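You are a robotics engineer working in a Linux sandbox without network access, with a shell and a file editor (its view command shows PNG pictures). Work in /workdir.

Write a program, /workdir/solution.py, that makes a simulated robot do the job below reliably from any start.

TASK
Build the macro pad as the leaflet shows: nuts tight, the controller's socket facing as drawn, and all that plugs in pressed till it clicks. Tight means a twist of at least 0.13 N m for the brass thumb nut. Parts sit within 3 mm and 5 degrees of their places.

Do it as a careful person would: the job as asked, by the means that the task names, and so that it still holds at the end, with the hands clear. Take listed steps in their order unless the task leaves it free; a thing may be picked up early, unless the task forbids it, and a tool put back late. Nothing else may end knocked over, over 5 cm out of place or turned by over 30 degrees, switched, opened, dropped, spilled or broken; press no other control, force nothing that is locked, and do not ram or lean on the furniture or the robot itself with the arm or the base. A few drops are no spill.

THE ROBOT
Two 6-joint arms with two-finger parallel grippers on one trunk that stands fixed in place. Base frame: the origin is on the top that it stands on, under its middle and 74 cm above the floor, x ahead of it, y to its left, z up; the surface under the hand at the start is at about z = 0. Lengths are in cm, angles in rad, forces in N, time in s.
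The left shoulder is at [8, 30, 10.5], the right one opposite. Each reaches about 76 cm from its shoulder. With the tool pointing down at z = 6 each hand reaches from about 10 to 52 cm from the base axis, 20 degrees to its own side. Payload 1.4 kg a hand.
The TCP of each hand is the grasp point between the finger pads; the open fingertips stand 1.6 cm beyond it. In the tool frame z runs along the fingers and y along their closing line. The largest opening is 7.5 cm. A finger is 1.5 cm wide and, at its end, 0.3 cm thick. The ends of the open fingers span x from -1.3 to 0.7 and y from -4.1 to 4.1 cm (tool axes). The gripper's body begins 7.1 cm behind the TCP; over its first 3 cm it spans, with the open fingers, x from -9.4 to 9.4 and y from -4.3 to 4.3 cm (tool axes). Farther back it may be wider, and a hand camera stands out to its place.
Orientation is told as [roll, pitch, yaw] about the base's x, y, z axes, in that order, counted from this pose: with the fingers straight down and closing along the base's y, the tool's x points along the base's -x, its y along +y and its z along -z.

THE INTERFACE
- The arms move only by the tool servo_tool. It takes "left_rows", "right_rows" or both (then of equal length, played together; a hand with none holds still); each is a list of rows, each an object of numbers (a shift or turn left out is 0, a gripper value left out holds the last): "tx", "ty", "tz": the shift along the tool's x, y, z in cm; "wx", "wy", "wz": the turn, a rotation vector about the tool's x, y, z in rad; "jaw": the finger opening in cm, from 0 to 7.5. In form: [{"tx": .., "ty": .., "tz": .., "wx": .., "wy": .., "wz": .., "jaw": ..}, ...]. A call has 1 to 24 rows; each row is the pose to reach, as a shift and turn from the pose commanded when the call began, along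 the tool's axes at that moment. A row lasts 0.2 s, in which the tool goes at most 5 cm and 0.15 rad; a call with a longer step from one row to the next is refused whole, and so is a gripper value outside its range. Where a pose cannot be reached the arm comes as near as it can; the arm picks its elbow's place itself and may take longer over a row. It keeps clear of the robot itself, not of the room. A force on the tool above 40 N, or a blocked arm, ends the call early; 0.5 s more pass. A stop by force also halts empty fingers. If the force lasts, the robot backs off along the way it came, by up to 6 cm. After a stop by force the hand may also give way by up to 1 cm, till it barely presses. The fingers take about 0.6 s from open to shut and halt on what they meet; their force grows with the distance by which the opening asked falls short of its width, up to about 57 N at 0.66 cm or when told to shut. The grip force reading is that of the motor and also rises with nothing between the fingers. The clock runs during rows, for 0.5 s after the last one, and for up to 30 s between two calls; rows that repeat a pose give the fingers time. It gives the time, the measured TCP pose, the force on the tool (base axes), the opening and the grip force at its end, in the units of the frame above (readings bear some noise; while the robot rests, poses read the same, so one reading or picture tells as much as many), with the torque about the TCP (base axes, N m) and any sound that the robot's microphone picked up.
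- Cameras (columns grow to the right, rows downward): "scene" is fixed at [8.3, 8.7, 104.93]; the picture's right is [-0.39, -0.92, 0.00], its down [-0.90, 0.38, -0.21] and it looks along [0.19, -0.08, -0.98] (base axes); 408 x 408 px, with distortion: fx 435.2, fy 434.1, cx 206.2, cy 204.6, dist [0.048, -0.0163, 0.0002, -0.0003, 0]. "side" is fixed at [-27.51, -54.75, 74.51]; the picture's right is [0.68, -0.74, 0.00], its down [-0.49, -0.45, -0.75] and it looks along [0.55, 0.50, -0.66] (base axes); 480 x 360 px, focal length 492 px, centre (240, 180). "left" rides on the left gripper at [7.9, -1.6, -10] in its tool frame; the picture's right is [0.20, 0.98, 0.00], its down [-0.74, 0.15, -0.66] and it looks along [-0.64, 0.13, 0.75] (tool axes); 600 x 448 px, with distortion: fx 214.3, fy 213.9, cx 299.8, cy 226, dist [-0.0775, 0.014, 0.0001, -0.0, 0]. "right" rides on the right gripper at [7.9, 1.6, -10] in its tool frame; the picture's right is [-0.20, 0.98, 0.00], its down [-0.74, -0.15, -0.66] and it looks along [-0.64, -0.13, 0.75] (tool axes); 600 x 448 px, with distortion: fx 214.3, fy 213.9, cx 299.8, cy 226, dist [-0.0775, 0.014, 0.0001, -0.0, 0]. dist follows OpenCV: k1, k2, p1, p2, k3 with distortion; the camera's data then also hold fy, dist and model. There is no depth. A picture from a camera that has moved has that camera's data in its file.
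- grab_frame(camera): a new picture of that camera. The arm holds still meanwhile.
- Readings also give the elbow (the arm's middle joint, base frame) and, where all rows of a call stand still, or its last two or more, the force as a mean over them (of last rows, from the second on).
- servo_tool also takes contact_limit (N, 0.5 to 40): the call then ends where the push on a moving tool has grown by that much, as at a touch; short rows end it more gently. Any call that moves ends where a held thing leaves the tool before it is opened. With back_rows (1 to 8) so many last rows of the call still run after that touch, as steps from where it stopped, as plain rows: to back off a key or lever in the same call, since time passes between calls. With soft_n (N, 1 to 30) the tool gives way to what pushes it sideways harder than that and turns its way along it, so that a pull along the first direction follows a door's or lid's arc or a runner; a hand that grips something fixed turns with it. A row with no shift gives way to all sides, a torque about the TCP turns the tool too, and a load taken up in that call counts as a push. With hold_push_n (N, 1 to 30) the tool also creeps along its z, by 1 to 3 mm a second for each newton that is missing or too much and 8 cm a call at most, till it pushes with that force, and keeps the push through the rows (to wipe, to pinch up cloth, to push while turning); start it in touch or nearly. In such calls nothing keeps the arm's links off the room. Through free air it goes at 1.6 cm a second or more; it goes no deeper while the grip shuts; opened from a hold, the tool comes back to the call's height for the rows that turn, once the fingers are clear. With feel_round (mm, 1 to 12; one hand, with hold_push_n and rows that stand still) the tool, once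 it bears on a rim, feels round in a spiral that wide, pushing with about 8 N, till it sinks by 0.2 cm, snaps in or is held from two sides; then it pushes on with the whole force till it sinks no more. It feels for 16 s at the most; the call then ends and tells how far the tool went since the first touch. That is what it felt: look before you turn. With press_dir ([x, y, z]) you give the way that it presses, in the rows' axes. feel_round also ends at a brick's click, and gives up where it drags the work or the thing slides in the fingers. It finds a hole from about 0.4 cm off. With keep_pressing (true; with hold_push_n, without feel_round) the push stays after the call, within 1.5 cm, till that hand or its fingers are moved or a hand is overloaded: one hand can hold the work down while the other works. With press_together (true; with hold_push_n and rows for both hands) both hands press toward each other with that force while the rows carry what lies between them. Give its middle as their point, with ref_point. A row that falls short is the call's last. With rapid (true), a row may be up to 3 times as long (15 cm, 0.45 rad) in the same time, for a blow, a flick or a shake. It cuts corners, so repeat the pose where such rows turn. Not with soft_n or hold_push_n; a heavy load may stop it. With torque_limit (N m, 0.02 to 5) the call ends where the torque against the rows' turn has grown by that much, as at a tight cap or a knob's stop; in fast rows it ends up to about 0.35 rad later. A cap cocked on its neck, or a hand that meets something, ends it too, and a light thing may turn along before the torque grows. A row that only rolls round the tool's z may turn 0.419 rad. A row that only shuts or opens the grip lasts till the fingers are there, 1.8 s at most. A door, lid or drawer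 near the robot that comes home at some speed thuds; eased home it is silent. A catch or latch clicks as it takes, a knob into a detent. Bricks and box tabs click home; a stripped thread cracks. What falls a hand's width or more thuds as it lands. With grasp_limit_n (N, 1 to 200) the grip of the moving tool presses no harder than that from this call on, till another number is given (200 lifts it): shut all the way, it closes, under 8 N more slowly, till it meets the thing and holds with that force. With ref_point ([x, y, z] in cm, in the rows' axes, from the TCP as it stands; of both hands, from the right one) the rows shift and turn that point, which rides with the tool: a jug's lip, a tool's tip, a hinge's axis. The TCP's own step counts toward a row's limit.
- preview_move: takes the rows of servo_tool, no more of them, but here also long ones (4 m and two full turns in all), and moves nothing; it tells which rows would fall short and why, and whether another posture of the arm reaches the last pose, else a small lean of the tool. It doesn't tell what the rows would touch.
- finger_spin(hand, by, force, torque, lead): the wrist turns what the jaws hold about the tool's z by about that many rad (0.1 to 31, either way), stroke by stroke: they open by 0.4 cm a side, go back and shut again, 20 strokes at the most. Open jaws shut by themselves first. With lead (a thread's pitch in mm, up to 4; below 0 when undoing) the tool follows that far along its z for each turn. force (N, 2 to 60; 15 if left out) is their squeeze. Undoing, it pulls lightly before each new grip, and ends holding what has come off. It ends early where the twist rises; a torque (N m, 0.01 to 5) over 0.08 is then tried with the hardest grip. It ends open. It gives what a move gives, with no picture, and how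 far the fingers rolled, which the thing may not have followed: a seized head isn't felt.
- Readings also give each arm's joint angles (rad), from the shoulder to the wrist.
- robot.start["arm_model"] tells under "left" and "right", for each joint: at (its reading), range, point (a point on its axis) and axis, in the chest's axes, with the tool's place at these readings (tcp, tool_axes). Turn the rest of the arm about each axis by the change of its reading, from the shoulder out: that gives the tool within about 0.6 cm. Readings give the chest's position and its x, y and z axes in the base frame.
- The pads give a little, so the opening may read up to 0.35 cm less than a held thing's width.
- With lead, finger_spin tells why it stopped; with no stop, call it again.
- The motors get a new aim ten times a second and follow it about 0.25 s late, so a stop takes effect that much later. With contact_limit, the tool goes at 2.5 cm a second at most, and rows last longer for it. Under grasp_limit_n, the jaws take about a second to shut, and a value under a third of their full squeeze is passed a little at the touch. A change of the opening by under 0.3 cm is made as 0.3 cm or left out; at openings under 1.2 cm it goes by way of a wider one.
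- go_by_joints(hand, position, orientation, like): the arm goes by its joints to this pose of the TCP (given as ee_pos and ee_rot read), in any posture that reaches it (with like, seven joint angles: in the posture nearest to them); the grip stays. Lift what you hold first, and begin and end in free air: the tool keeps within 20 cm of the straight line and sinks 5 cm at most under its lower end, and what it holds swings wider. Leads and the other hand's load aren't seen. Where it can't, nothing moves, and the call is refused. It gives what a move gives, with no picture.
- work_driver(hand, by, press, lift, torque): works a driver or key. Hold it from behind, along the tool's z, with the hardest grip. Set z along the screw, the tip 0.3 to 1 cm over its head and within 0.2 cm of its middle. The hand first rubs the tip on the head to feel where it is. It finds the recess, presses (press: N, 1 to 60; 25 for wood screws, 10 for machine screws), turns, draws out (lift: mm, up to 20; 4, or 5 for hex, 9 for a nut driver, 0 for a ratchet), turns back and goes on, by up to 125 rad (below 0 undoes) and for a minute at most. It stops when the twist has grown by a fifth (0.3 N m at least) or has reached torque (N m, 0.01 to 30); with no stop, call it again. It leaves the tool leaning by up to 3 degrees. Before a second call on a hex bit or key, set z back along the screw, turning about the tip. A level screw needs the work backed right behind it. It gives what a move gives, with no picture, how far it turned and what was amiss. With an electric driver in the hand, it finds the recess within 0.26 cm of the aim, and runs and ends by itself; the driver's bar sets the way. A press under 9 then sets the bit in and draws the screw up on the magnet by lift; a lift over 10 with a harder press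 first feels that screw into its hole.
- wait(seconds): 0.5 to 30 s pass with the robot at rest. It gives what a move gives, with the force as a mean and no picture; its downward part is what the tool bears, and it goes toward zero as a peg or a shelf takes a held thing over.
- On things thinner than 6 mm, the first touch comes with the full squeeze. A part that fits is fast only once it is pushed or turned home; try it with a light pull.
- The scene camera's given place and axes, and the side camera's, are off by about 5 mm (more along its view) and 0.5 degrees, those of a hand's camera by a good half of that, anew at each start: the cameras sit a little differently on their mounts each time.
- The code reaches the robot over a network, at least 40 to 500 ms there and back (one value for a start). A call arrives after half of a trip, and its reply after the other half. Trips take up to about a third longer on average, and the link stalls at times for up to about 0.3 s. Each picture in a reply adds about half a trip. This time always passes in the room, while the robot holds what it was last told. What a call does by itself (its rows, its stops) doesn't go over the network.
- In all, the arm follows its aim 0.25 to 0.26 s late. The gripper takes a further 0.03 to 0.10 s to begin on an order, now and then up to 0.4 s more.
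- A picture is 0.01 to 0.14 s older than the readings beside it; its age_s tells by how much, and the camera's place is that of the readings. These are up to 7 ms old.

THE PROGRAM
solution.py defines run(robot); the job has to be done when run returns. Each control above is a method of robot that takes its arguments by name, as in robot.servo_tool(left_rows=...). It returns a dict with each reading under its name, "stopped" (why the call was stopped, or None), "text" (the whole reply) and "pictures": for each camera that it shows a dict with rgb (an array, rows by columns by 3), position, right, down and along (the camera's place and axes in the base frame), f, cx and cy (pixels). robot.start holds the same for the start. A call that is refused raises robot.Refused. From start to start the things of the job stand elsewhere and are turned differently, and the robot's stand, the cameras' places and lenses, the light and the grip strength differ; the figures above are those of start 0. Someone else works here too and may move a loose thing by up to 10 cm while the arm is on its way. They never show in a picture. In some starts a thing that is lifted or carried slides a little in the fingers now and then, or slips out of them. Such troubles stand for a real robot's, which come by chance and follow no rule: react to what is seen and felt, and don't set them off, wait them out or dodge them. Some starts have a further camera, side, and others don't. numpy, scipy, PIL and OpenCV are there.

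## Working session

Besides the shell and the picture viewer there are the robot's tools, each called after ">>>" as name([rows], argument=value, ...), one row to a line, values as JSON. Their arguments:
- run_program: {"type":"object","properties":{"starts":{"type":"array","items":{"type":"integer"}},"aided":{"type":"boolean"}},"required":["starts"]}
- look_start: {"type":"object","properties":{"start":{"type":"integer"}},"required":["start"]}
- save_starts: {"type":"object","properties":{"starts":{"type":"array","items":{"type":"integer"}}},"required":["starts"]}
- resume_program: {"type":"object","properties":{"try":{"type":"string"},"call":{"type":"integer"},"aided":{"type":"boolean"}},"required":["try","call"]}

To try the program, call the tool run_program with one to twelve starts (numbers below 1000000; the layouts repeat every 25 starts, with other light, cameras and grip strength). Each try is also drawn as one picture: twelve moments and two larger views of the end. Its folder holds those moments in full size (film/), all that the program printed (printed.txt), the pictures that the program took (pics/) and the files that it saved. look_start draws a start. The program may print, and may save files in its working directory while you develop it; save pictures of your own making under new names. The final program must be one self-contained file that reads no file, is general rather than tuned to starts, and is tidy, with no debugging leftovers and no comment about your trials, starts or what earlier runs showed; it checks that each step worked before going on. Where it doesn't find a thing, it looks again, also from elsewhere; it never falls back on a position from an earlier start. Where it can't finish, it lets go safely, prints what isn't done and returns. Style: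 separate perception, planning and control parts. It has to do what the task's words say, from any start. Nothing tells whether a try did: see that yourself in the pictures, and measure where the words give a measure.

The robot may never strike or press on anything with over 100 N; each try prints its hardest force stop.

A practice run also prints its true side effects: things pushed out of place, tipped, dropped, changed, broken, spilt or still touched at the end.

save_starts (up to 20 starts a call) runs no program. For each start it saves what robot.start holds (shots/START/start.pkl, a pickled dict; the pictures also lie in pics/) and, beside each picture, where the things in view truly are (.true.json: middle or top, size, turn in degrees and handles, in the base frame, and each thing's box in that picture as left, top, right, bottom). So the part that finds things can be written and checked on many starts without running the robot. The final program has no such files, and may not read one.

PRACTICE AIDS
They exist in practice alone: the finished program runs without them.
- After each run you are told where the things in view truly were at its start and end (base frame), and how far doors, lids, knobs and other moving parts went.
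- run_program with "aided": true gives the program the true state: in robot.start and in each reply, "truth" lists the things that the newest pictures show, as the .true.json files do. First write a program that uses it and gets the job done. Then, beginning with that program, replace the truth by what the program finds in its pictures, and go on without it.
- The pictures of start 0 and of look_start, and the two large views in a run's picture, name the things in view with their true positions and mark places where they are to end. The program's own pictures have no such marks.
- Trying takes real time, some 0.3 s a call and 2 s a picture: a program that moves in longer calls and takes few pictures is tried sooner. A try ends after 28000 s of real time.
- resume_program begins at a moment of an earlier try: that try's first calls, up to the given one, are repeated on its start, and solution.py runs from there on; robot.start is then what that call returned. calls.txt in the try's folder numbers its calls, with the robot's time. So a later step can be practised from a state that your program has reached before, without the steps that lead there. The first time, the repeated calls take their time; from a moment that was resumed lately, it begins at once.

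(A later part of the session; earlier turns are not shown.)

View /workdir/runs/071_start129/film.png

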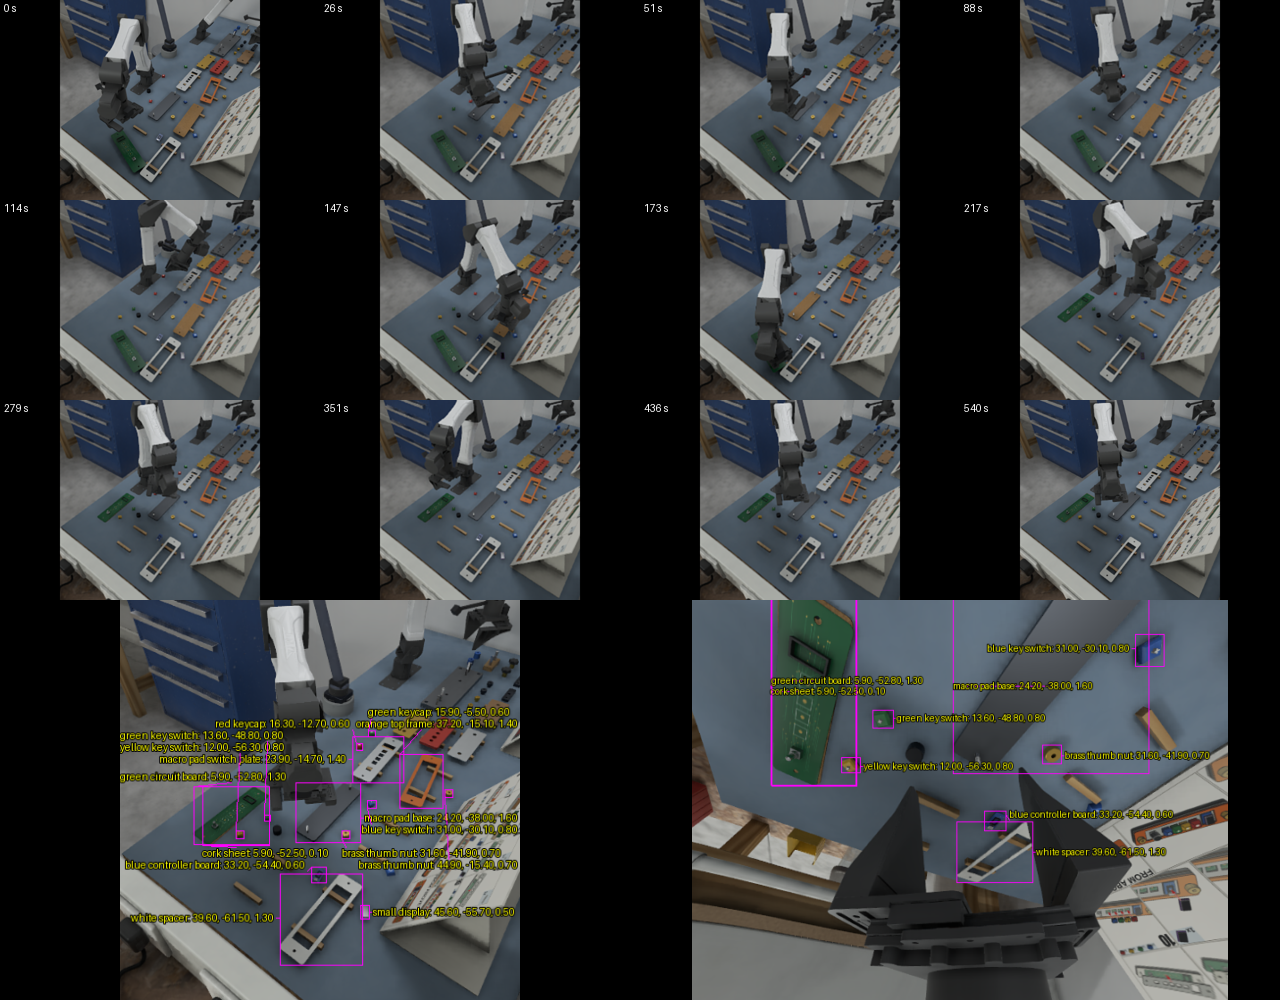

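```bash
cd /workdir; cut -c1-160 runs/071_start129/calls.txt; ls runs/071_start129/pics | grep png | tr '\n' ' '; cat src/70_job.py
```

```text
1 3.3 s servo_tool
2 3.4 s grab_frame
3 6.3 s servo_tool
4 6.4 s grab_frame
5 9.7 s servo_tool
6 9.8 s grab_frame
7 12.3 s servo_tool
8 12.4 s grab_frame
9 14.1 s servo_tool
10 14.2 s grab_frame
11 19.5 s servo_tool
12 21.3 s servo_tool
13 26.0 s servo_tool
14 26.1 s grab_frame
15 28.2 s servo_tool
16 28.3 s grab_frame
17 31.2 s servo_tool
18 31.3 s grab_frame
19 34.2 s servo_tool
20 34.3 s grab_frame
21 39.1 s servo_tool
22 39.1 s grab_frame
23 41.5 s servo_tool
24 41.6 s grab_frame
25 45.3 s servo_tool
26 45.4 s grab_frame
27 47.9 s servo_tool
28 48.0 s grab_frame
29 51.0 s servo_tool
30 51.1 s grab_frame
31 55.6 s servo_tool
32 55.7 s grab_frame
33 59.0 s servo_tool
34 59.1 s grab_frame
35 74.7 s servo_tool
36 74.8 s preview_move
37 75.0 s preview_move
38 75.2 s preview_move
39 75.4 s preview_move
40 75.6 s preview_move
41 75.8 s preview_move
42 75.9 s preview_move
43 76.1 s preview_move
44 76.3 s preview_move
45 76.5 s preview_move
46 76.7 s preview_move
47 76.9 s preview_move
48 77.0 s preview_move
49 77.2 s preview_move
50 77.3 s preview_move
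51 77.5 s preview_move
52 77.7 s preview_move
53 77.9 s preview_move
54 78.1 s preview_move
55 78.2 s preview_move
56 78.4 s preview_move
57 78.6 s preview_move
58 78.7 s preview_move
59 83.0 s servo_tool
60 83.1 s grab_frame
61 83.4 s preview_move
62 84.4 s servo_tool
63 85.2 s servo_tool
64 86.2 s servo_tool
65 87.3 s servo_tool
66 88.2 s servo_tool
67 89.6 s servo_tool
68 90.7 s servo_tool
69 92.3 s servo_tool
70 92.4 s grab_frame
71 95.7 s servo_tool
72 96.7 s servo_tool
73 97.7 s servo_tool
74 99.1 s servo_tool
75 100.2 s servo_tool
76 101.3 s servo_tool
77 101.5 s grab_frame
78 102.3 s preview_move
79 102.5 s preview_move
80 102.6 s preview_move
81 102.8 s preview_move
82 104.6 s servo_tool
83 105.9 s servo_tool
84 106.0 s preview_move
85 106.2 s preview_move
86 106.3 s preview_move
87 106.5 s preview_move
88 106.7 s preview_move
89 106.9 s preview_move
90 107.9 s servo_tool
91 108.0 s preview_move
92 108.2 s preview_move
93 109.2 s servo_tool
94 109.4 s preview_move
95 109.5 s preview_move
96 110.6 s servo_tool
97 110.7 s preview_move
98 114.1 s servo_tool
99 114.2 s grab_frame
100 114.5 s preview_move
101 115.3 s servo_tool
102 116.1 s servo_tool
103 117.3 s servo_tool
104 119.2 s servo_tool
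105 120.5 s servo_tool
106 122.1 s servo_tool
107 122.2 s grab_frame
108 125.0 s servo_tool
109 126.0 s servo_tool
110 127.0 s servo_tool
111 128.4 s servo_tool
112 129.4 s servo_tool
113 130.8 s servo_tool
114 130.9 s grab_frame
115 139.0 s servo_tool
116 139.1 s grab_frame
117 139.3 s preview_move
118 140.3 s servo_tool
119 141.1 s servo_tool
120 141.9 s servo_tool
121 142.7 s servo_tool
122 143.5 s servo_tool
123 144.5 s servo_tool
124 145.3 s servo_tool
125 146.2 s servo_tool
126 146.9 s servo_tool
127 148.6 s servo_tool
128 150.0 s servo_tool
129 150.1 s grab_frame
130 155.6 s servo_tool
131 156.6 s servo_tool
132 156.7 s grab_frame
133 158.8 s servo_tool
134 159.6 s servo_tool
135 160.8 s servo_tool
136 161.8 s servo_tool
137 161.9 s grab_frame
138 163.1 s servo_tool
139 164.1 s servo_tool
140 165.3 s servo_tool
141 165.4 s grab_frame
142 169.9 s servo_tool
143 170.0 s grab_frame
144 170.2 s preview_move
145 171.2 s servo_tool
146 172.1 s servo_tool
147 173.3 s servo_tool
148 174.1 s servo_tool
149 174.9 s servo_tool
150 175.9 s servo_tool
151 177.5 s servo_tool
152 177.6 s grab_frame
153 180.8 s servo_tool
154 180.8 s grab_frame
155 182.8 s servo_tool
156 183.6 s servo_tool
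157 184.8 s servo_tool
158 185.8 s servo_tool
159 185.9 s grab_frame
160 187.2 s servo_tool
161 188.2 s servo_tool
162 189.4 s servo_tool
163 189.5 s grab_frame
164 193.2 s servo_tool
165 193.3 s grab_frame
166 193.6 s preview_move
167 194.6 s servo_tool
168 195.4 s servo_tool
169 196.6 s servo_tool
170 197.6 s servo_tool
171 199.2 s servo_tool
172 199.3 s grab_frame
173 201.1 s servo_tool
174 201.2 s grab_frame
175 203.6 s servo_tool
176 204.6 s servo_tool
177 205.6 s servo_tool
178 207.0 s servo_tool
179 208.0 s servo_tool
180 209.2 s servo_tool
181 209.3 s grab_frame
182 213.2 s servo_tool
183 213.3 s grab_frame
184 216.9 s servo_tool
185 217.0 s grab_frame
186 219.7 s servo_tool
187 224.8 s servo_tool
188 224.9 s grab_frame
189 230.1 s servo_tool
190 230.2 s grab_frame
191 233.2 s servo_tool
192 233.3 s grab_frame
193 237.1 s servo_tool
194 240.4 s servo_tool
195 240.5 s grab_frame
196 243.1 s servo_tool
197 243.2 s grab_frame
198 247.0 s servo_tool
199 247.1 s grab_frame
200 250.1 s servo_tool
201 250.1 s grab_frame
202 255.0 s servo_tool
203 255.1 s grab_frame
204 260.5 s servo_tool
205 261.5 s servo_tool
206 261.6 s grab_frame
207 265.8 s servo_tool
208 265.9 s grab_frame
209 269.7 s servo_tool
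210 269.8 s grab_frame
211 273.6 s servo_tool
212 273.7 s grab_frame
213 279.4 s servo_tool
214 280.6 s servo_tool
215 280.7 s grab_frame
216 283.9 s servo_tool
217 284.0 s grab_frame
218 288.8 s servo_tool
219 288.9 s grab_frame
220 293.1 s servo_tool
221 293.2 s grab_frame
222 295.9 s servo_tool
223 301.2 s servo_tool
224 301.3 s grab_frame
225 302.9 s servo_tool
226 303.0 s grab_frame
227 305.2 s servo_tool
228 305.3 s grab_frame
229 310.1 s servo_tool
230 313.4 s servo_tool
231 313.5 s grab_frame
232 316.2 s servo_tool
233 316.3 s grab_frame
234 321.7 s servo_tool
235 321.8 s grab_frame
236 324.6 s servo_tool
237 324.7 s grab_frame
238 328.1 s servo_tool
239 328.2 s grab_frame
240 332.8 s servo_tool
241 332.9 s grab_frame
242 335.7 s servo_tool
243 335.8 s grab_frame
244 340.5 s servo_tool
245 340.6 s grab_frame
246 344.2 s servo_tool
247 344.3 s grab_frame
248 346.7 s servo_tool
249 346.8 s grab_frame
250 351.5 s servo_tool
251 351.6 s grab_frame
252 356.4 s servo_tool
253 356.5 s grab_frame
254 360.2 s servo_tool
255 360.3 s grab_frame
256 363.1 s servo_tool
257 368.6 s servo_tool
258 368.7 s grab_frame
259 370.3 s servo_tool
260 370.4 s grab_frame
261 372.6 s servo_tool
262 372.7 s grab_frame
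263 377.7 s servo_tool
264 380.8 s servo_tool
265 380.8 s grab_frame
266 383.5 s servo_tool
267 383.6 s grab_frame
268 389.0 s servo_tool
269 389.1 s grab_frame
270 391.8 s servo_tool
271 391.9 s grab_frame
272 395.7 s servo_tool
273 395.8 s grab_frame
274 401.3 s servo_tool
275 401.4 s grab_frame
276 404.4 s servo_tool
277 404.5 s grab_frame
278 410.1 s servo_tool
279 412.5 s servo_tool
280 412.6 s grab_frame
281 415.3 s servo_tool
282 415.5 s grab_frame
283 419.6 s servo_tool
284 419.7 s grab_frame
285 424.4 s servo_tool
286 424.4 s grab_frame
287 429.6 s servo_tool
288 429.6 s grab_frame
289 433.3 s servo_tool
290 433.4 s grab_frame
291 436.2 s servo_tool
292 441.2 s servo_tool
293 441.3 s grab_frame
294 446.4 s servo_tool
295 446.5 s grab_frame
296 449.6 s servo_tool
297 449.7 s grab_frame
298 453.5 s servo_tool
299 453.6 s grab_frame
300 459.1 s servo_tool
301 462.3 s servo_tool
302 462.4 s grab_frame
303 465.1 s servo_tool
304 465.2 s grab_frame
305 469.0 s servo_tool
306 469.1 s grab_frame
307 472.2 s servo_tool
308 472.3 s grab_frame
309 477.2 s servo_tool
310 477.3 s grab_frame
311 482.8 s servo_tool
312 483.8 s servo_tool
313 483.9 s grab_frame
314 487.4 s servo_tool
315 487.5 s grab_frame
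316 492.4 s servo_tool
317 492.4 s grab_frame
318 496.3 s servo_tool
319 496.4 s grab_frame
320 500.3 s servo_tool
321 500.4 s grab_frame
322 504.6 s servo_tool
323 504.7 s grab_frame
324 509.6 s servo_tool
325 509.6 s grab_frame
326 510.0 s preview_move
327 511.0 s servo_tool
328 511.8 s servo_tool
329 512.6 s servo_tool
330 513.4 s servo_tool
331 514.4 s servo_tool
332 515.2 s servo_tool
333 516.2 s servo_tool
334 517.6 s servo_tool
335 517.7 s grab_frame
336 523.4 s servo_tool
337 524.4 s servo_tool
338 524.5 s grab_frame
339 530.4 s servo_tool
340 531.4 s servo_tool
341 532.5 s servo_tool
342 533.5 s servo_tool
343 534.9 s servo_tool
344 535.9 s servo_tool
345 537.3 s servo_tool
346 537.4 s grab_frame
347 540.2 s servo_tool
000_left.png 000_right.png 000_scene.png 000_side.png 002_left.png 005_left.png 007_left.png 010_left.png 012_left.png 018_right.png 020_right.png 023_right.png 025_right.png 028_right.png 030_right.png 033_right.png 035_right.png 038_right.png 040_right.png 043_right.png 071_right.png 082_right.png 091_right.png 115_right.png 124_right.png 132_right.png 135_right.png 149_right.png 153_right.png 158_right.png 163_right.png 165_right.png 175_right.png 177_right.png 183_right.png 187_right.png 190_right.png 197_right.png 199_right.png 207_right.png 209_right.png 212_right.png 215_left.png 218_left.png 220_left.png 223_right.png 226_right.png 228_right.png 230_right.png 232_right.png 236_right.png 238_right.png 240_right.png 242_right.png 246_right.png 248_right.png 250_right.png 252_right.png 256_left.png 258_left.png 260_left.png 264_right.png 266_right.png 268_right.png 270_right.png 272_right.png 275_right.png 277_right.png 279_right.png 281_right.png 283_right.png 286_right.png 288_right.png 290_right.png 293_left.png 296_left.png 298_left.png 301_right.png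 303_right.png 305_right.png 308_right.png 310_right.png 312_right.png 314_right.png 318_right.png 320_right.png 322_right.png 324_right.png 326_right.png 328_right.png 332_left.png 334_left.png 336_left.png 338_left.png 342_right.png 344_right.png 346_right.png 348_right.png 350_right.png 353_right.png 356_right.png 358_right.png 360_right.png 362_right.png 364_right.png 366_right.png 377_right.png 380_right.png 388_right.png # ================================================================ control: the job

TOUCH, FIRM = 4.0, 9.0               # N with which a part is set on its seat, and worked into its mouth
SINK = 0.5                           # how far below a seat's rim the hand aims, to rest on it as lightly
PLUG_FORCES = (14.0, 22.0, 30.0)
SPIN_JAW, NUT_TIPS = 1.4, 2.6        # the fingers' opening for running a nut down, and their ends' height meanwhile
WINDOW_JAW = 3.4                     # the widest that the fingers open within the top frame's window
SNUG, TIGHT = 0.08, 0.21             # N m
ATTEMPTS = 7


class Fitter:
    """Feels a small part that an arm holds into its seat."""

    def __init__(self, handler, arm, seat, target, usual):
        self.handler, self.arm, self.seat, self.target = handler, arm, seat, target
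        self.pad, self.clicks = handler.scene.pad, arm.clicks
        self.errors = [usual]     # how much lower in the hand parts usually are than they look, and this one at each touch
        self.lowered = 0.0        # how much of that has been allowed for
        self.heights = []         # at which the part has come to rest on the rim
        self.dips = []            # places at which it has stood lower
        self.screwed = False

    def offset(self):
        """Where the part is from its seat, in the pad's axes."""
        return carry(inverse(self.pad), (self.arm.hand @ self.arm.held)[:3, 3]) - self.seat.place

    def hand_at(self, across, height, yaw):
        return self.pad @ shifted(*across, height) @ self.target @ flat_pose(yaw=yaw) @ inverse(self.arm.held)

    def in_mouth(self, frame):
        """The pose of a part that stands loose in its seat, under or over this one."""
        return levelled(frame, self.pad[2, 3] + self.seat.place[2] + self.seat.rim - self.seat.drop)

    def clicked(self):
        return self.arm.clicks > self.clicks

    def depth(self):
        """How far the part is below the rim."""
        return max(self.seat.rim, np.median(self.heights)) - self.offset()[2]

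    def sunk(self):
        return self.clicked() or self.depth() > min(0.6 * self.seat.drop, 0.28)

    def touch_rim(self, across, yaw):
        """Sets the part down a little beside its seat, where its height is known, and so finds how it lies in the hand.

        False if the height leaves it in doubt what the part stands on.
        """
        arm, seat = self.arm, self.seat
        clear = PAD_TOP + 0.7 - seat.place[2]
        self.handler.travel(arm, self.hand_at(across, clear, yaw))
        self.pad = see_pad(self.handler.scene, self.handler.look(arm))
        arm.settle(self.hand_at(across, clear - 0.5, yaw), 0.12, 7.0)
        arm.follow([self.hand_at(across, seat.rim + 0.3, yaw)], stride=0.7)
        arm.press(TOUCH)
        self.pad = see_pad(self.handler.scene, self.handler.look(arm))
        error = self.offset()[2] - seat.rim + self.lowered
        expected = min(self.errors, key=lambda earlier: abs(earlier - error))
        dipped, astray = -0.42 < error - expected < -0.17, not -max(0.42, seat.drop + 0.2) < error - expected < 0.35
        self.dips += [self.offset()[:2]] * int(dipped)
        self.errors += [error] * int(not astray)
        lower = (error if -0.17 <= error - expected < 0.19 else expected) - self.lowered
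        ray = arm.held[:3, 3] - arm.body.camera_in_hand()[:3, 3]
        arm.held = shifted(*ray * lower / ray[2]) @ arm.held
        self.heights, self.lowered = [seat.rim], self.lowered + lower
        return self.clicked() or not (dipped or astray)

    def work_in(self):
        """Coaxes a part that has caught in its seat's mouth to sink."""
        if self.seat.part is KNOB:
            self.arm.nudge(list(disc(0.45, 0)[::3]) + [(0, 0, 0)])
        elif self.depth() > 0.07:
            self.arm.press(FIRM, twist=0.07)
            if not self.sunk():
                self.arm.press(TOUCH)

    def seek(self, search, hops):
        """Hops about the seat till the part sinks into it; False if it does not."""
        arm, lift = self.arm, 0.4 + min(self.seat.drop, 0.6)
        aim, lags = np.zeros(2), []      # how far the hand's aim has been shifted, and how the part stood from that
        for _ in range(hops):
            if self.sunk():
                break
            search.missed(self.offset()[:2])
            lags.append(self.offset()[:2] - aim)
            shift = search.best() - np.mean(lags[1:][-3:] or lags, 0) - aim
            aim, across, before = aim + shift, self.pad[:2, :2] @ shift, self.offset()[2]
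            arm.nudge([(0, 0, SINK + lift)] + [(*across, z) for z in (SINK + lift, SINK + lift - 0.1, SINK, SINK / 2, 0, 0)])
            if before - self.offset()[2] > 0.7 * self.seat.drop:
                self.dips.append(self.offset()[:2])
            if -0.42 < self.depth() < 0.07:
                self.heights.append(self.offset()[2])
            if not self.sunk():
                self.work_in()
        return self.sunk()

    def press(self):
        """Presses ever harder till there is a click, and eases off."""
        for force in PLUG_FORCES:
            if not self.clicked():
                self.arm.press(force)
        self.arm.press(2)
        self.arm.nudge([(0, 0, SINK)])

    def press_home(self):
        """Presses the part till it clicks, and lets it go; False, with the part in the hand, if it does not click.

        A part that is askew in the fingers jams or pops out again, so one that has dipped here before is pressed on its top.
        """
        arm, part, grasp, frame = self.arm, self.seat.part, self.arm.grasp, self.in_mouth(self.arm.hand @ self.arm.held)
        self.dips.append(self.offset()[:2])
        self.press()
        if not self.clicked() and all(norm(dip - self.dips[-1]) > 0.25 for dip in self.dips[:-1]):
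            return False
        self.handler.let_go(arm, WINDOW_JAW)
        if not self.clicked():
            above = tool_pose(carry(frame, [0, 0, part.top + FINGERTIP + 0.4]), yaw_of(frame) + grasp.yaw)
            arm.settle(shifted(z=1.2) @ above, 0.3)
            arm.set_jaw(0.6)
            arm.settle(above, 0.08, tries=4)
            self.press()
            arm.follow([shifted(z=0.6) @ above])
        if not self.clicked():
            self.grip_anew(frame, grasp)
        return self.clicked()

    def grip_anew(self, frame, grasp):
        """Takes the part where it stands loose in its seat's mouth."""
        part = self.seat.part
        self.handler.scene.last_seen[part] = frame
        self.arm.held = self.handler.close_on(self.arm, part, frame, grasp, part.top + 0.3)
        self.arm.thing, self.lowered = part, 0.0

    def retrieve(self, across):
        """Takes up a part that has slipped from the fingers at its seat; False if it slipped elsewhere."""
        grasp, offset = self.arm.grasp, self.offset()
        if self.clicked() or norm(offset[:2]) > 0.8 or offset[2] > self.seat.rim + 1.5:
            return False
        self.handler.let_go(self.arm, WINDOW_JAW)
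        self.handler.look(self.arm)
        self.grip_anew(self.in_mouth(self.pad @ shifted(*across) @ self.target), grasp)
        return True

    def screw_on(self):
        """Gives a nut its first turn, and lets it go.  One that slides right down the post is upside down, and is turned over."""
        arm = self.arm
        low, high = self.handler.planner.stroke(arm.body, self.seat, self.pad)
        arm.press(TOUCH)
        arm.twirl(arm.hand[:3, 3], low, None, 0.14, hold_push_n=TOUCH)
        if self.depth() > self.seat.rim - 0.2:
            arm.twirl(arm.hand[:3, 3], high, None, 0.14)
            arm.follow([shifted(z=2.5) @ arm.hand], stride=0.7)
            self.handler.turn_over(arm)
            raise Trouble("the nut was upside down")
        self.screwed = True
        self.handler.let_go(arm)
        return True


def see_pad(scene, view, strictly=False):
    """The pad's frame as a view shows it; strictly, None unless the view shows it well."""
    pad, good = scene.pad_in(view)
    if pad is None:
        raise Trouble("the pad is not where it was")
    return pad if good or not strictly else None


class Builder:
    """The leaflet's steps."""

    def __init__(self, robot):
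        self.handler = Handler(robot)
        self.scene, self.planner = self.handler.scene, self.handler.planner
        self.finds = collections.defaultdict(list)      # arm and way round: how far from their places it has found seats
        self.misses = collections.defaultdict(list)     # the same and a seat: where it has felt for that in vain
        self.errors = {arm: [0.08, 0.08] for arm in self.handler.arms}      # how far off the heights of the parts in its hand were

    def steps(self):
        steps = [("look round", self.handler.survey, ()), ("set up the base", self.set_up_base, ())]
        steps += [(f"lay the {plate.name}", self.lay, (plate,)) for plate in LAYERS[1:]]
        steps.append(("look for the small parts", self.take_stock, ()))
        for which, seat in zip(("first", "second"), NUT_SEATS):
            steps += [(f"start the {which} nut", self.insert, (seat,)), (f"tighten the {which} nut", self.tighten, (seat,))]
        return steps + [(f"plug in the {seat.part.name}", self.insert, (seat,)) for seat in PLUG_SEATS]

    def pad(self):
        self.handler.locate(self.scene.top)
        return self.scene.pad

    def set_up_base(self):
        """Leaves the base where it stands if the hands can work there, and moves it if not.

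        Before that, with no pad in a leaning hand's way yet, the small parts are brought out of cramped places.
        """
        for part in PARTS:
            self.attempt(self.handler.bring_out, (part,))
        self.handler.recover()
        for _ in range(8):
            base = self.handler.uncover(BASE)
            move = self.planner.resiting(base)
            if move is None:
                return self.scene.note_top(BASE, base, self.planner.pad_on(base))
            self.handler.put_aside(BASE, move)
        raise Trouble("there is no place for the base")

    def take_stock(self):
        self.scene.take_stock(self.handler.tour(self.handler.look))

    def look_past(self, arm, target):
        """The pad's frame, seen from beside it, since the plate in the hand would hide it."""
        hand = self.scene.pad @ target @ inverse(arm.held)
        for spot in self.planner.viewpoints(arm.body, self.handler.lens, arm.opening, arm.thing, arm.held, hand)[:3]:
            self.handler.travel(arm, spot)
            pad = see_pad(self.scene, self.handler.look(arm), strictly=True)
            if pad is not None:
                return pad
        self.scene.lose(self.scene.top, self.scene.marks[self.scene.top].frame)
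        raise Trouble("the pad is not to be seen past the plate")

    def is_threaded(self, arm):
        """Whether a view shows both holes of the plate in the hand below the posts' tops."""
        view = self.handler.look(arm)
        holes = carry(view.hand @ arm.held, [(u, 0, -arm.thing.thickness) for u in (-POST_U, POST_U)])
        return view.shows_load and holes[:, 2].max() < POST_TOP - 0.35

    def thread(self, arm, target, across):
        """Lowers the plate in the hand over the posts; gives the pad's frame, or None if the plate stays on top of them."""
        plate, pad = arm.thing, self.look_past(arm, target)
        hand = pad @ shifted(*across, POST_TOP - LAYER_TOP[plate] + plate.thickness) @ target @ inverse(arm.held)
        arm.follow([raised(arm.body, hand, 7.5), shifted(z=1.0) @ hand], stride=2.0)
        arm.settle(shifted(z=0.6) @ hand, 0.12, 9.0)
        arm.follow([shifted(z=-SINK) @ hand], stride=0.4)
        for turn in (1, -1):
            if arm.hand[2, 3] > hand[2, 3] - 0.25:
                arm.nudge(spiral(0.18, 0.45, 3 * turn) + np.clip(hand - arm.hand, -0.3, 0.3)[:3, 3] * [0.7, 0.7, 0])
        if arm.hand[2, 3] < hand[2, 3] - 0.15:
            arm.nudge([(0, 0, -0.2), (0, 0, -0.4)])
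            for _ in range(2):
                if self.is_threaded(arm):
                    return pad
                arm.nudge(spiral(0.2, 0.5, 3) + np.clip(hand - arm.hand, -0.3, 0.3)[:3, 3] * [0.7, 0.7, 0])
        lowest = carry(arm.hand @ arm.held, plate.corners)[:, 2].min()
        arm.follow([shifted(z=PAD_TOP + 1.0 - lowest) @ arm.hand], stride=1.0)
        return None

    def lower(self, plate):
        """Fetches a plate and lets it down over the posts; False if it is not seen to lie flat there."""
        arm, target = self.handler.fetch(plate, self.planner.stack_landings(plate, self.pad()))
        for across in ((0, 0), (0, 0), (0.2, 0), (-0.2, 0), (0, 0.2), (0, -0.2)):
            pad = self.thread(arm, target, across)
            if pad is not None or norm(turn_vector(arm.grasp.hand @ arm.held)) > 0.2:
                break
        if pad is None:
            raise Trouble(f"the {plate.name} does not go over the posts")
        tips = carry(arm.hand, fingertips(arm.opening))[:, 2].min()
        room = min(tips - LAYER_TOP[self.scene.top], (arm.hand @ arm.held)[2, 3] - LAYER_TOP[plate]) - 0.1
        if room > 0.15:
            arm.follow([shifted(z=-room) @ arm.hand], stride=0.5)
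        self.scene.last_seen[plate] = pad @ target
        self.handler.let_go(arm)
        return self.scene.note_laid(plate, pad @ target, pad, self.handler.look(arm))

    def lay(self, plate):
        pad, frame = self.pad(), self.handler.locate(plate)
        home = turned_like(plate, pad @ shifted(z=LAYER_TOP[plate]), frame)
        if lies_at(frame, home):
            self.scene.note_top(plate, frame, pad)
        elif not self.lower(plate):
            raise Trouble(f"the {plate.name} does not lie flat on the stack")

    def insert(self, seat):
        """Brings a part into the mouth of its seat, and presses it home or starts it on its thread."""
        if seat in self.scene.filled:
            return
        arm, target = self.handler.fetch(seat.part, self.planner.seat_landings(seat, self.pad()))
        fitter = Fitter(self.handler, arm, seat, target, np.median(self.errors[arm][-7:]))
        stance = arm, round((yaw_of(target) + arm.grasp.yaw) / (math.pi / 2)) % 4
        finds, misses = self.finds[stance], self.misses[stance, seat]
        middle, aside = np.sum(finds + [(0, 0)], 0) / (len(finds) + 1), 0.22 if seat.part is CONTROLLER else 0.35
        yaws = [0.0, 0.035, -0.035, 0.0]
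        try:
            for side in (1, -1) * 4:
                try:
                    if yaws and fitter.touch_rim(middle + [0, aside * side], yaws[0]):
                        sunk, found = fitter.seek(SeatSearch(middle, fitter.dips, misses), 14), fitter.offset()[:2]
                        if not sunk:
                            del yaws[0]
                        elif fitter.screw_on() if seat.part is NUT else fitter.press_home():
                            return finds.append(found)
                except Slip:
                    if not fitter.retrieve(middle):
                        raise
            raise Trouble(f"the {seat.part.name} does not go into its seat")
        finally:
            self.errors[arm] += fitter.errors[1:2]
            if fitter.clicked() or fitter.screwed:
                self.scene.filled.add(seat)
                arm.thing = None

    def reach_nut(self, arm, seat, yaw):
        """Sets the open fingers round a nut on its post; gives the grasp point's place."""
        tips = [seat.place[0], 0, NUT_TIPS + FINGERTIP]
        self.handler.travel(arm, tool_pose(carry(self.scene.pad, tips) + 2.2 * UP, yaw), NUT_OPENING)
        place = carry(see_pad(self.scene, self.handler.look(arm)), tips)
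        arm.settle(tool_pose(place + 1.7 * UP, yaw), 0.15)
        arm.follow([tool_pose(place, yaw)], stride=0.7)
        return place

    def tighten(self, seat):
        """Runs a nut down in quick strokes, then pulls it tight in slow ones with the hardest grip."""
        self.insert(seat)      # again, if the post has turned out to be bare
        pad = self.pad()
        arm = min(self.handler.arms, key=lambda arm: min(self.planner.approaches(arm.body, seat, pad), default=(math.inf,))[0]
                  + 0.02 * distance(arm.hand, pad))
        low, high = self.planner.stroke(arm.body, seat, pad)
        self.handler.park(arm.other)
        snug, bare, pulls = False, False, 0
        for stroke in range(int(75 / (high - low))):
            if stroke % 6 == 0:
                place = self.reach_nut(arm, seat, high)
            arm.settle(tool_pose(place, high), tries=2)
            if snug:
                arm.set_jaw(0)
                snug = arm.twirl(arm.hand[:3, 3], high - 1.1, None, 0.05, torque_limit=TIGHT)
                pulls = pulls + 1 if snug else 0
            else:
                snug = arm.twirl(place, low, SPIN_JAW, 0.36, rapid=True, torque_limit=SNUG)
            bare = arm.opening < SPIN_JAW + 0.1
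            arm.set_jaw(NUT_OPENING)
            if bare or pulls == 2:
                break
            arm.twirl(place, high, None, 0.36, rapid=True)
        arm.follow([shifted(z=2.5) @ arm.hand])
        if bare:
            self.scene.filled.discard(seat)
            self.scene.lose(NUT, pad @ shifted(*seat.place))
            self.handler.look(arm)
            raise Trouble("there is no nut on the post")
        if pulls < 2:
            raise Trouble("the nut does not get tight")

    def attempt(self, step, arguments):
        """Does a step, clearing up and trying again after a trouble; gives the last trouble if it never works."""
        trouble = None
        for _ in range(ATTEMPTS):
            try:
                self.handler.recover()
                step(*arguments)
                return None
            except Trouble as latest:
                trouble = latest
                print(f"Trouble: {trouble}.")
        return trouble

    def withdraw(self):
        for arm in self.handler.arms:
            self.handler.park(arm)


def run(robot):
    builder = Builder(robot)
    steps = builder.steps()
    for index, (name, step, arguments) in enumerate(steps):
        trouble = builder.attempt(step, arguments)
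        if trouble:
            print(f"Could not {name}: {trouble}.")
            print("Not done:", "; ".join(name for name, _, _ in steps[index:]))
            break
    else:
        print("The macro pad is built.")
    trouble = builder.attempt(builder.withdraw, ())
    if trouble:
        print(f"Could not withdraw the hands: {trouble}.")
```

```bash
cd /workdir; cat src/40_scene.py; cat src/65_handler.py | head -150
```

```text
# ================================================================ perception: the whole table

ON_PAD = np.array([0.2, 0.2, 0.05, 0.003, 0.003, 0.01])      # how far the pad may be from where it was last seen


def table_end(views):
    """The y at which the table ends on the right, as far as the right hand has seen it."""
    grid = Grid(1.0, (0, 48), (-110, -28))
    rgb, worth = mosaic([view for view in views if view.body.side == "right"], grid, 0.0)
    seen = worth > 0.8
    share = (table_like(tones(rgb)) & seen).sum(0) / np.maximum(seen.sum(0), 8)
    bare = np.convolve(share, np.ones(3) / 3, "same") < 0.15
    return float(grid.y[0, np.nonzero(bare[:-1])[0].max(initial=0)] + 2)


def lies_at(frame, place):
    """Whether a plate seen at this pose lies at that place on the stack, and so not on top of a post."""
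    gap = twist_of(inverse(place) @ frame)
    return norm(gap[:2]) < 0.8 and gap[2] < 0.55 and norm(gap[3:]) < 0.05


class Scene:
    """All that the views have told about the table."""

    def __init__(self, bodies):
        self.atlas = Atlas(bodies)
        self.views = []              # those that tell where the table is bare
        self.marks = {}              # plate: Landmark, for the plates that lie open to view
        self.finds = []              # what looks like loose small parts
        self.last_seen = {}          # thing: pose, for things that are lost
        self.unsteady = set()        # parts that may have toppled
        self.filled = set()          # seats
        self.refuted = collections.defaultdict(list)      # plate: poses at which a close look did not show it
        self.top = None              # the pad's highest layer so far
        self.table_end = -40.0       # y of the table's right edge; other furniture stands beyond it
        self.kit_end = 40.0          # y beyond which things belong to another job
        self.leaflets = np.array([(47.0, y) for y in range(-100, 60, 2)])      # points along the leaflets' feet

    @property
    def pad(self):
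        """The pad's frame, whose origin is the middle of its foot."""
        return levelled(self.marks[self.top].frame, 0)

    def in_kit(self, x, y, slack=0.0):
        return (x > -3) & (x < 70) & (y > self.table_end) & (y < self.kit_end + slack)

    def calibrate(self, views):
        """Finds the arms' errors and the plates in the views of a first survey."""
        self.views, self.atlas.views = list(views), list(views)
        for body in self.atlas.bodies:
            body.mount = shifted(*camera_shift([view for view in views if view.body is body])) @ body.mount
        for view in views:
            view.update()
            view.mask_robot()
        self.atlas.settle_ties(tie_points(views))
        self.table_end = table_end(views)
        for _ in range(2):
            for plate in (TOP_FRAME, SWITCH_PLATE, BOARD, SPACER, CORK, BASE):
                if plate not in self.marks or not self.marks[plate].sightings:
                    self.marks.pop(plate, None)
                    self.find_plate(plate, views)
                if plate is TOP_FRAME and plate in self.marks:
                    self.kit_end = self.marks[plate].frame[1, 3] + 14
            for plate, mark in self.marks.items():
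                sightings = [Sighting(view, plate, mark.frame, 0.3) for view in best_views(views, mark.frame, 12)]
                mark.sightings = [sighting for sighting in sightings if sighting.good]
            self.atlas.settle(4)
        self.take_stock(views)

    def take_stock(self, views):
        """Finds the small parts and the leaflets in the views of a whole survey."""
        self.views, self.finds = list(views), []
        self.find_leaflets()
        self.find_parts(PARTS, views)

    def find_leaflets(self):
        """They stand at the table's far side, where no view shows a wide stretch of it."""
        grid = Grid(1.0, (43, 68), (self.table_end + 2, 50))
        points = grid.points(0.3)
        blocked = (~self.vacant(points) & (self.heights(points, 1.0) == 0)).astype(np.uint8)
        blocked = cv2.morphologyEx(blocked, cv2.MORPH_CLOSE, np.ones((3, 3)))
        blocked = cv2.dilate(cv2.erode(blocked, np.ones((9, 17))), np.ones((9, 15)))
        blocked[-1] = 1
        self.leaflets = np.c_[grid.x[blocked.argmax(0), 0] - 1.0, grid.y[0]]

    def find_plate(self, plate, views, slack=0.0):
        known = [(other, mark.frame) for other, mark in self.marks.items()]
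        frame = find_plate(views, plate, lambda x, y: self.in_kit(x, y, slack) & (x < 54), known, self.refuted[plate],
                           plate in self.last_seen)
        if frame is not None:
            self.note(plate, turned_like(plate, frame, self.last_seen[plate]) if plate in self.last_seen else frame)

    def find_parts(self, parts, views, near=None):
        def allowed(x, y):
            printed = x > np.interp(y, *self.leaflets.T[::-1]) + 4      # on a leaflet
            return ~printed & self.in_kit(x, y, 10) & (near is None or np.hypot(x - near[0, 3], y - near[1, 3]) < 14)

        for view in views:
            self.mask_pad(view)
        shades = sorted({part.shades[0] for part in parts} | ({"black"} if DISPLAY in parts else set()))
        fresh = find_parts(views, shades, allowed, [part for part in parts if part.toppled and part in self.unsteady])
        self.finds = fresh + [old for old in self.finds if all(distance(old.frame, new.frame) > 1.4 for new in fresh)]

    def search(self, thing, views, near):
        """Looks for a lost thing in these views, near a place or everywhere."""
        if thing in LAYERS:
            self.find_plate(thing, views, 10.0)
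        else:
            self.find_parts((thing,), views, near)

    def note(self, plate, frame):
        """Takes a plate as a landmark from now on."""
        heights = (plate.thickness,) if plate is BASE else (plate.thickness, STICK_TOP + plate.thickness)
        self.marks[plate] = Landmark(frame, (LAYER_TOP[plate],) if plate is self.top else heights)
        self.atlas.landmarks.append(self.marks[plate])

    def note_top(self, plate, frame, pad):
        """Takes a plate as the highest layer of a pad that points this way."""
        self.marks.pop(self.top, None)
        self.top = plate
        self.note(plate, turned_like(plate, levelled(frame, LAYER_TOP[plate]), pad))

    def note_laid(self, plate, frame, pad, view):
        """Takes a plate as the pad's highest layer if the view shows it at this pose; False if it does not."""
        sighting = Sighting(view, plate, frame, 0.3)
        if not sighting.good or not lies_at(sighting.frame, frame):
            return False
        self.note_top(plate, sighting.frame, pad)
        return True

    def expect(self, thing, frame):
        """Notes that a thing has been put at this pose; one that may topple has to be looked at again."""
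        self.last_seen[thing.whole] = frame
        if thing in LAYERS:
            self.note(thing, frame)
        elif not thing.whole.toppled:
            self.finds.append(Find(thing, 1.0, frame))

    def lose(self, thing, frame):
        """Forgets that a thing is at this pose."""
        self.last_seen[thing.whole] = frame
        self.marks.pop(thing, None)
        self.finds = [find for find in self.finds if find.part.whole is not thing.whole or distance(find.frame, frame) > 1.4]

    def finds_of(self, part):
        """What looks like a part, upright or toppled, the likeliest first."""
        return sorted((find for find in self.finds if find.part.whole is part), key=lambda find: -find.score)

    def sure_finds(self, part):
        """The likeliest of those, as many as the kit has of the part."""
        return self.finds_of(part)[:2 if part is NUT else 1]

    def whereabouts(self, thing):
        """A thing's pose; None if it is not known."""
        if thing in LAYERS:
            return self.marks[thing].frame if thing in self.marks else None
        return next((find.frame for find in self.finds_of(thing)), None)

    def hindrance(self, thing):
        """What has to be moved before a thing can be taken: a plate that lies on it, or its own toppled form; or None."""
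        if thing in LAYERS:
            return self.lying_on(thing)
        form = self.finds_of(thing)[0].part
        return None if form is thing else form

    def confirm(self, thing, frame, view):
        """A thing's pose as a close view shows it; None if it is not where it was thought to be."""
        if thing in LAYERS:
            sighting = Sighting(view, thing, frame, 0.3)
            if sighting.good and (thing.turns > 1 or facing([view], thing, sighting.frame) > -0.15):
                return sighting.frame
            self.refuted[thing].append(frame)
            self.lose(thing, frame)
            return None
        self.lose(thing, frame)
        self.unsteady |= {thing} & {DISPLAY}
        self.find_parts((thing.whole,), [view], frame)
        if thing is CONTROLLER:      # glare may leave too little of its colour for a patch that shows its middle
            self.finds += [find for find in [fit_part([view], thing, frame[:3, 3])] if find.score > 0.7]
        upright = thing in PARTS
        near = [turned_like(thing, find.frame, frame) for find in self.finds_of(thing.whole) if (find.part in PARTS) == upright]
        weights = np.repeat([1, 4 if upright else 2], 3)
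        return next((seen for seen in near if norm(twist_of(inverse(frame) @ seen) * weights) < 1.0), None)

    def add(self, view):
        """Takes in a new view."""
        self.views.append(view)
        self.atlas.views.append(view)
        for plate, mark in self.marks.items():
            if best_views([view], mark.frame, 1):
                sighting = Sighting(view, plate, mark.frame, 0.2)
                if sighting.good:
                    mark.sightings.append(sighting)
        self.atlas.settle(1)
        for old in self.atlas.views[-20:-1]:
            old.forget()
        for old in self.atlas.views[:-20]:
            old.retire()

    def pad_in(self, view):
        """The pad's frame as a view shows it, and whether it shows that well; None if the pad is not where it was."""
        frame = self.marks[self.top].frame
        fit = Fit([view], self.top, frame, ON_PAD, (6, 4, 3, 2, 2))
        if fit.refuted:
            self.lose(self.top, frame)
            return None, False
        if fit.good and norm(twist_of(inverse(frame) @ fit.frame) * [1, 1, 0, 0, 0, 8]) > 0.3:
            self.note(self.top, fit.frame)
        return levelled(fit.frame, fit.frame[2, 3] - LAYER_TOP[self.top]), fit.good

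    def mask_pad(self, view):
        if self.top in self.marks:
            view.mask_solid(carry(self.pad, np.vstack([slab(HALF_LENGTH + 0.2, HALF_WIDTH + 0.2, 0, LAYER_TOP[self.top]),
                                                       slab(POST_U + 1, 1.5, PAD_TOP)])))

    def spot_on_pad(self, part, views):
        """Where over the pad these views agree on most of a loose part's colour; None if they show too little of it."""
        spots = box_corners(np.arange(-HALF_LENGTH, HALF_LENGTH, 0.15), np.arange(-HALF_WIDTH, HALF_WIDTH, 0.15), np.arange(2.3, 4.2, 0.2))
        spots, votes = carry(self.pad, spots).reshape(10, -1, 3), []
        for view in views:
            own = likeness(view.tones, part.shades[0]) * (view.clearance > 2)
            if part is not KNOB:      # the circuit board shows darkly through the holes
                own *= np.exp(np.minimum(view.tones[..., 0] + 0.3, 0))
            for seat in self.filled:
                if part.shades[0] in seat.part.shades:
                    fill_hull(own, view.project(carry(self.pad, seat.place + seat.part.corners * [1.1, 1.1, 1])), 0)
            pixels = view.project(spots)
            votes.append(np.where(view.shows(pixels, 5), sample(cv2.GaussianBlur(own, (0, 0), 6), pixels), 0.01))
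        worth = np.exp(np.log(np.add(votes, 0.02)).mean(0))
        return spots.reshape(-1, 3)[worth.argmax()] if worth.max() > 0.13 else None

    def things(self):
        """Each thing whose pose is known, with that pose."""
        return ([(plate, mark.frame) for plate, mark in self.marks.items()]
                + [(find.part, find.frame) for part in PARTS for find in self.sure_finds(part)])

    def heights(self, points, margin, but=()):
        """How high the known things, but for these, reach within a margin of these points."""
        tops = np.zeros(points.shape[:-1])
        for thing, frame in self.things():
            if thing not in but:
                inside, above = over(thing, frame, points, margin)
                if inside.any():
                    tops = np.maximum(tops, inside * (self._pad_heights(points, margin) if thing is self.top else
                                                      points[..., 2] - above + thing.relief(carry(inverse(frame), points), margin)))
        return tops

    def _pad_heights(self, points, margin):
        local = carry(inverse(self.pad), points)
        tops = [LAYER_TOP[plate] + plate.relief(local, margin) for plate in LAYERS[:LAYERS.index(self.top) + 1]]
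        return np.max(tops + [PAD_TOP * (np.abs(local[..., 1]) < 1.8 + margin) * (self.top is TOP_FRAME)], 0)

    def lying_on(self, plate):
        """The loose plate that lies on this one, if there is any."""
        points = carry(self.marks[plate].frame, [(u, v, 0) for u in np.linspace(-9.8, 9.8, 21) for v in (-2.6, 0, 2.6)])
        for other, mark in self.marks.items():
            inside, above = over(other, mark.frame, points, 0.0)
            if other not in (plate, self.top) and inside.any() and np.median(above[inside]) < 0:
                return other
        return None

    def vacant(self, points):
        """Whether some view sees bare table through each of these points."""
        return np.any([view.ground_at(points) == BARE for view in self.views], 0)

    def occupied(self, points, thing, frame):
        """Whether some view sees something through each of these points that is not this thing."""
        seen = np.zeros(points.shape[:-1], bool)
        levels = np.linspace(0, frame[2, 3] + thing.relief(np.zeros(3), 20.0), 4)
        for view in self.views:
            eye = view.camera[:3, 3]
            own = [over(thing, frame, eye + (points - eye) * (level - eye[2]) / (points[..., 2:] - eye[2]), 0.3)[0] for level in levels]
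            seen |= (view.ground_at(points) == TAKEN) & ~np.any(own, 0)
        return seen


# ================================================================ control: finding, taking and carrying

GENTLE = 7.0     # N with which the fingers first meet a small part
AWKWARD = 4.3    # the cost of a move beyond which a plate is rather shoved to a better place
RISKY = 7.0      # that beyond which more views are first taken round a small part, as they may show more room
LEEWAY = 0.7     # by which a hand may stray toward its arm's foot
HOVER = 6.5      # the grasp point's height for a close look at a small part
DROOP = 0.003    # how far a hand sinks as its fingers shut, for each cm of its reach


class Handler:
    """Finds things, takes them and puts them down."""

    def __init__(self, robot):
        self.right, self.left = self.arms = Arm(robot, "right"), Arm(robot, "left")
        self.right.other, self.left.other = self.left, self.right
        self.scene = Scene([arm.body for arm in self.arms])
        self.room = Room(self.scene)
        self.planner = Planner(self.room, [arm.body for arm in self.arms], self.permits)
        self.first_views = [arm.view_of(robot.start["pictures"][arm.side]) for arm in self.arms]
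        self.lens = self.first_views[0].lens
        self.tours = itertools.count()
        self.misses = collections.Counter()      # thing: how often in a row the fingers have failed to get it

    def arm_with(self, body):
        return next(arm for arm in self.arms if arm.body is body)

    def travel(self, arm, goal, jaw=None):
        way = route(self.room, arm.body, arm.hand, goal, max(arm.opening, jaw or 0), arm.load, arm.other.balls())
        if way is None:
            raise NoWay("there is no clear way")
        arm.follow(way, jaw, stride=2.4 if isinstance(arm.thing, Part) else 4.2)

    def park(self, arm):
        hand = self.room.parking(arm.body)
        if arm.miss(hand) > 4:
            self.travel(arm, hand, WIDE_OPEN)

    def look(self, arm):
        """A new view, from which the scene and the pose of what the hand holds are brought up to date."""
        view = arm.look()
        if arm.thing:
            seen = in_hand(view, arm.thing, view.hand @ arm.held)
            view.shows_load = seen is not None
            if view.shows_load:
                arm.held = inverse(view.hand) @ seen
            view.mask_solid(carry(view.hand @ arm.held, arm.thing.corners))
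        self.scene.add(view)
        return view

    def tour(self, look, near=None, views=()):
        """Views of the kit's part of the table, or of what is near a place, taken with both hands in turn."""
        survey, views = Survey(self.room, self.lens, next(self.tours), near), list(views)
        for view in views:
            survey.add(view)
        for arm, most in ((self.left, 5), (self.right, 11)):
            if survey.concerns(arm.body):
                if arm is self.right or not views:
                    self.park(arm.other)
                for _ in range(most):
                    way = survey.next_way(arm.body, arm.hand, arm.other.balls())
                    if way is None:
                        break
                    arm.follow(way, WIDE_OPEN)
                    views.append(look(arm))
                    survey.add(views[-1])
        return views

    def survey(self):
        """The first look round, which also calibrates the arms."""
        def look(arm):
            views.append(arm.look())
            self.scene.table_end = table_end(views) + doubt
            return views[-1]

        views, doubt = list(self.first_views), 2.5
        self.scene.table_end = table_end(views) + doubt
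        self.scene.calibrate(self.tour(look, views=views))

    def locate(self, thing):
        """A thing's pose; if that is not known, it is sought: near where it was, on the pad, under the board, everywhere."""
        scene, near = self.scene, self.scene.last_seen.get(thing)
        if scene.whereabouts(thing) is None and near is not None:
            scene.search(thing, scene.views[-1:], near)
            if scene.whereabouts(thing) is None:
                scene.search(thing, self.tour(self.look, near), near)
        if scene.whereabouts(thing) is None and thing in scene.unsteady.intersection(PARTS) and scene.top is TOP_FRAME:
            self.salvage(thing)
        board = scene.whereabouts(BOARD)
        if scene.whereabouts(thing) is None and thing is CORK and scene.top is BASE and board is not None and board[2, 3] > STICK_TOP:
            self.put_aside(BOARD, self.planner.clearing(BOARD, board))
            scene.search(thing, self.tour(self.look, board), board)
        if scene.whereabouts(thing) is None:
            scene.search(thing, self.tour(self.look), None)
        if scene.whereabouts(thing) is None:
            raise Trouble(f"the {thing.name} is not to be seen")
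        return scene.whereabouts(thing)

    def way_to(self, move):
        """The way to where a hand looks at a thing before it takes it; None if none is clear."""
        arm, opening = self.arm_with(move.body), move.grasp.first.opening
        self.park(arm.other)
        hover = self.room.above(arm.body, move.grasp.over(move.frame, 3.5), CRUISE if move.thing in LAYERS else HOVER, opening)
        return route(self.room, arm.body, arm.hand, hover, max(arm.opening, opening), others=arm.other.balls())

    def permits(self, move):
        """Whether a hand has a way to a move's grasp that the robot's own check lets pass with some leeway."""
        arm, way = self.arm_with(move.body), self.way_to(move)
        if way is not None and abs(arm.opening - move.grasp.first.opening) > 0.6:
            arm.set_jaw(move.grasp.first.opening)
        descent = move.grasp.descent(move.frame)
        closer = shifted(*LEEWAY * unit(arm.body.chain.foot - descent[-1][:2, 3])) @ descent[-1]
        return way is not None and arm.may_follow(descent + [closer], way)

    def glances(self, arm):
        """Views from where a hand is, and then from round about."""
        hover = arm.hand
        yield self.look(arm)
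        for shift in disc(4.0, 0)[::8]:
            if self.room.clearance(arm.body, shifted(*shift) @ hover, arm.opening) > 1.0:
                arm.follow([shifted(*shift) @ hover])
                view = self.look(arm)
                arm.follow([hover])
                yield view

    def inspect(self, arm, thing, frame):
        """A thing's pose as the hand over it sees it, or None.  Glare may hide a part, so it is then viewed from round about."""
        for view in self.glances(arm):
            seen = self.scene.confirm(thing, frame, view)
            if seen is not None or thing in LAYERS or any(find.score > 0.6 and distance(find.frame, frame) < 11
                                                          for find in self.scene.finds_of(thing.whole)):
                return seen
        return None

    def shut(self, arm, thing):
        if thing not in LAYERS:
            arm.set_jaw(0, grasp_limit_n=GENTLE)
        arm.set_jaw(0, grasp_limit_n=arm.grasp.force)

    def correct_depth(self, arm, part, height):
        """Grips a part anew till the hand has the height that leaves the fingers room at its seat."""
        for _ in range(3):
            if part in SWITCHES.values() and arm.opening > arm.grasp.width + 0.06:      # they are on its flange
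                height = max(height, arm.hand[2, 3] + 0.17)
            elif arm.opening < arm.grasp.width - 0.25:                                  # they are above its body
                height = min(height, arm.hand[2, 3] - 0.2)
            rise = height - arm.hand[2, 3]
            if abs(rise) < 0.12:
                break
            arm.set_jaw(arm.grasp.opening)
```

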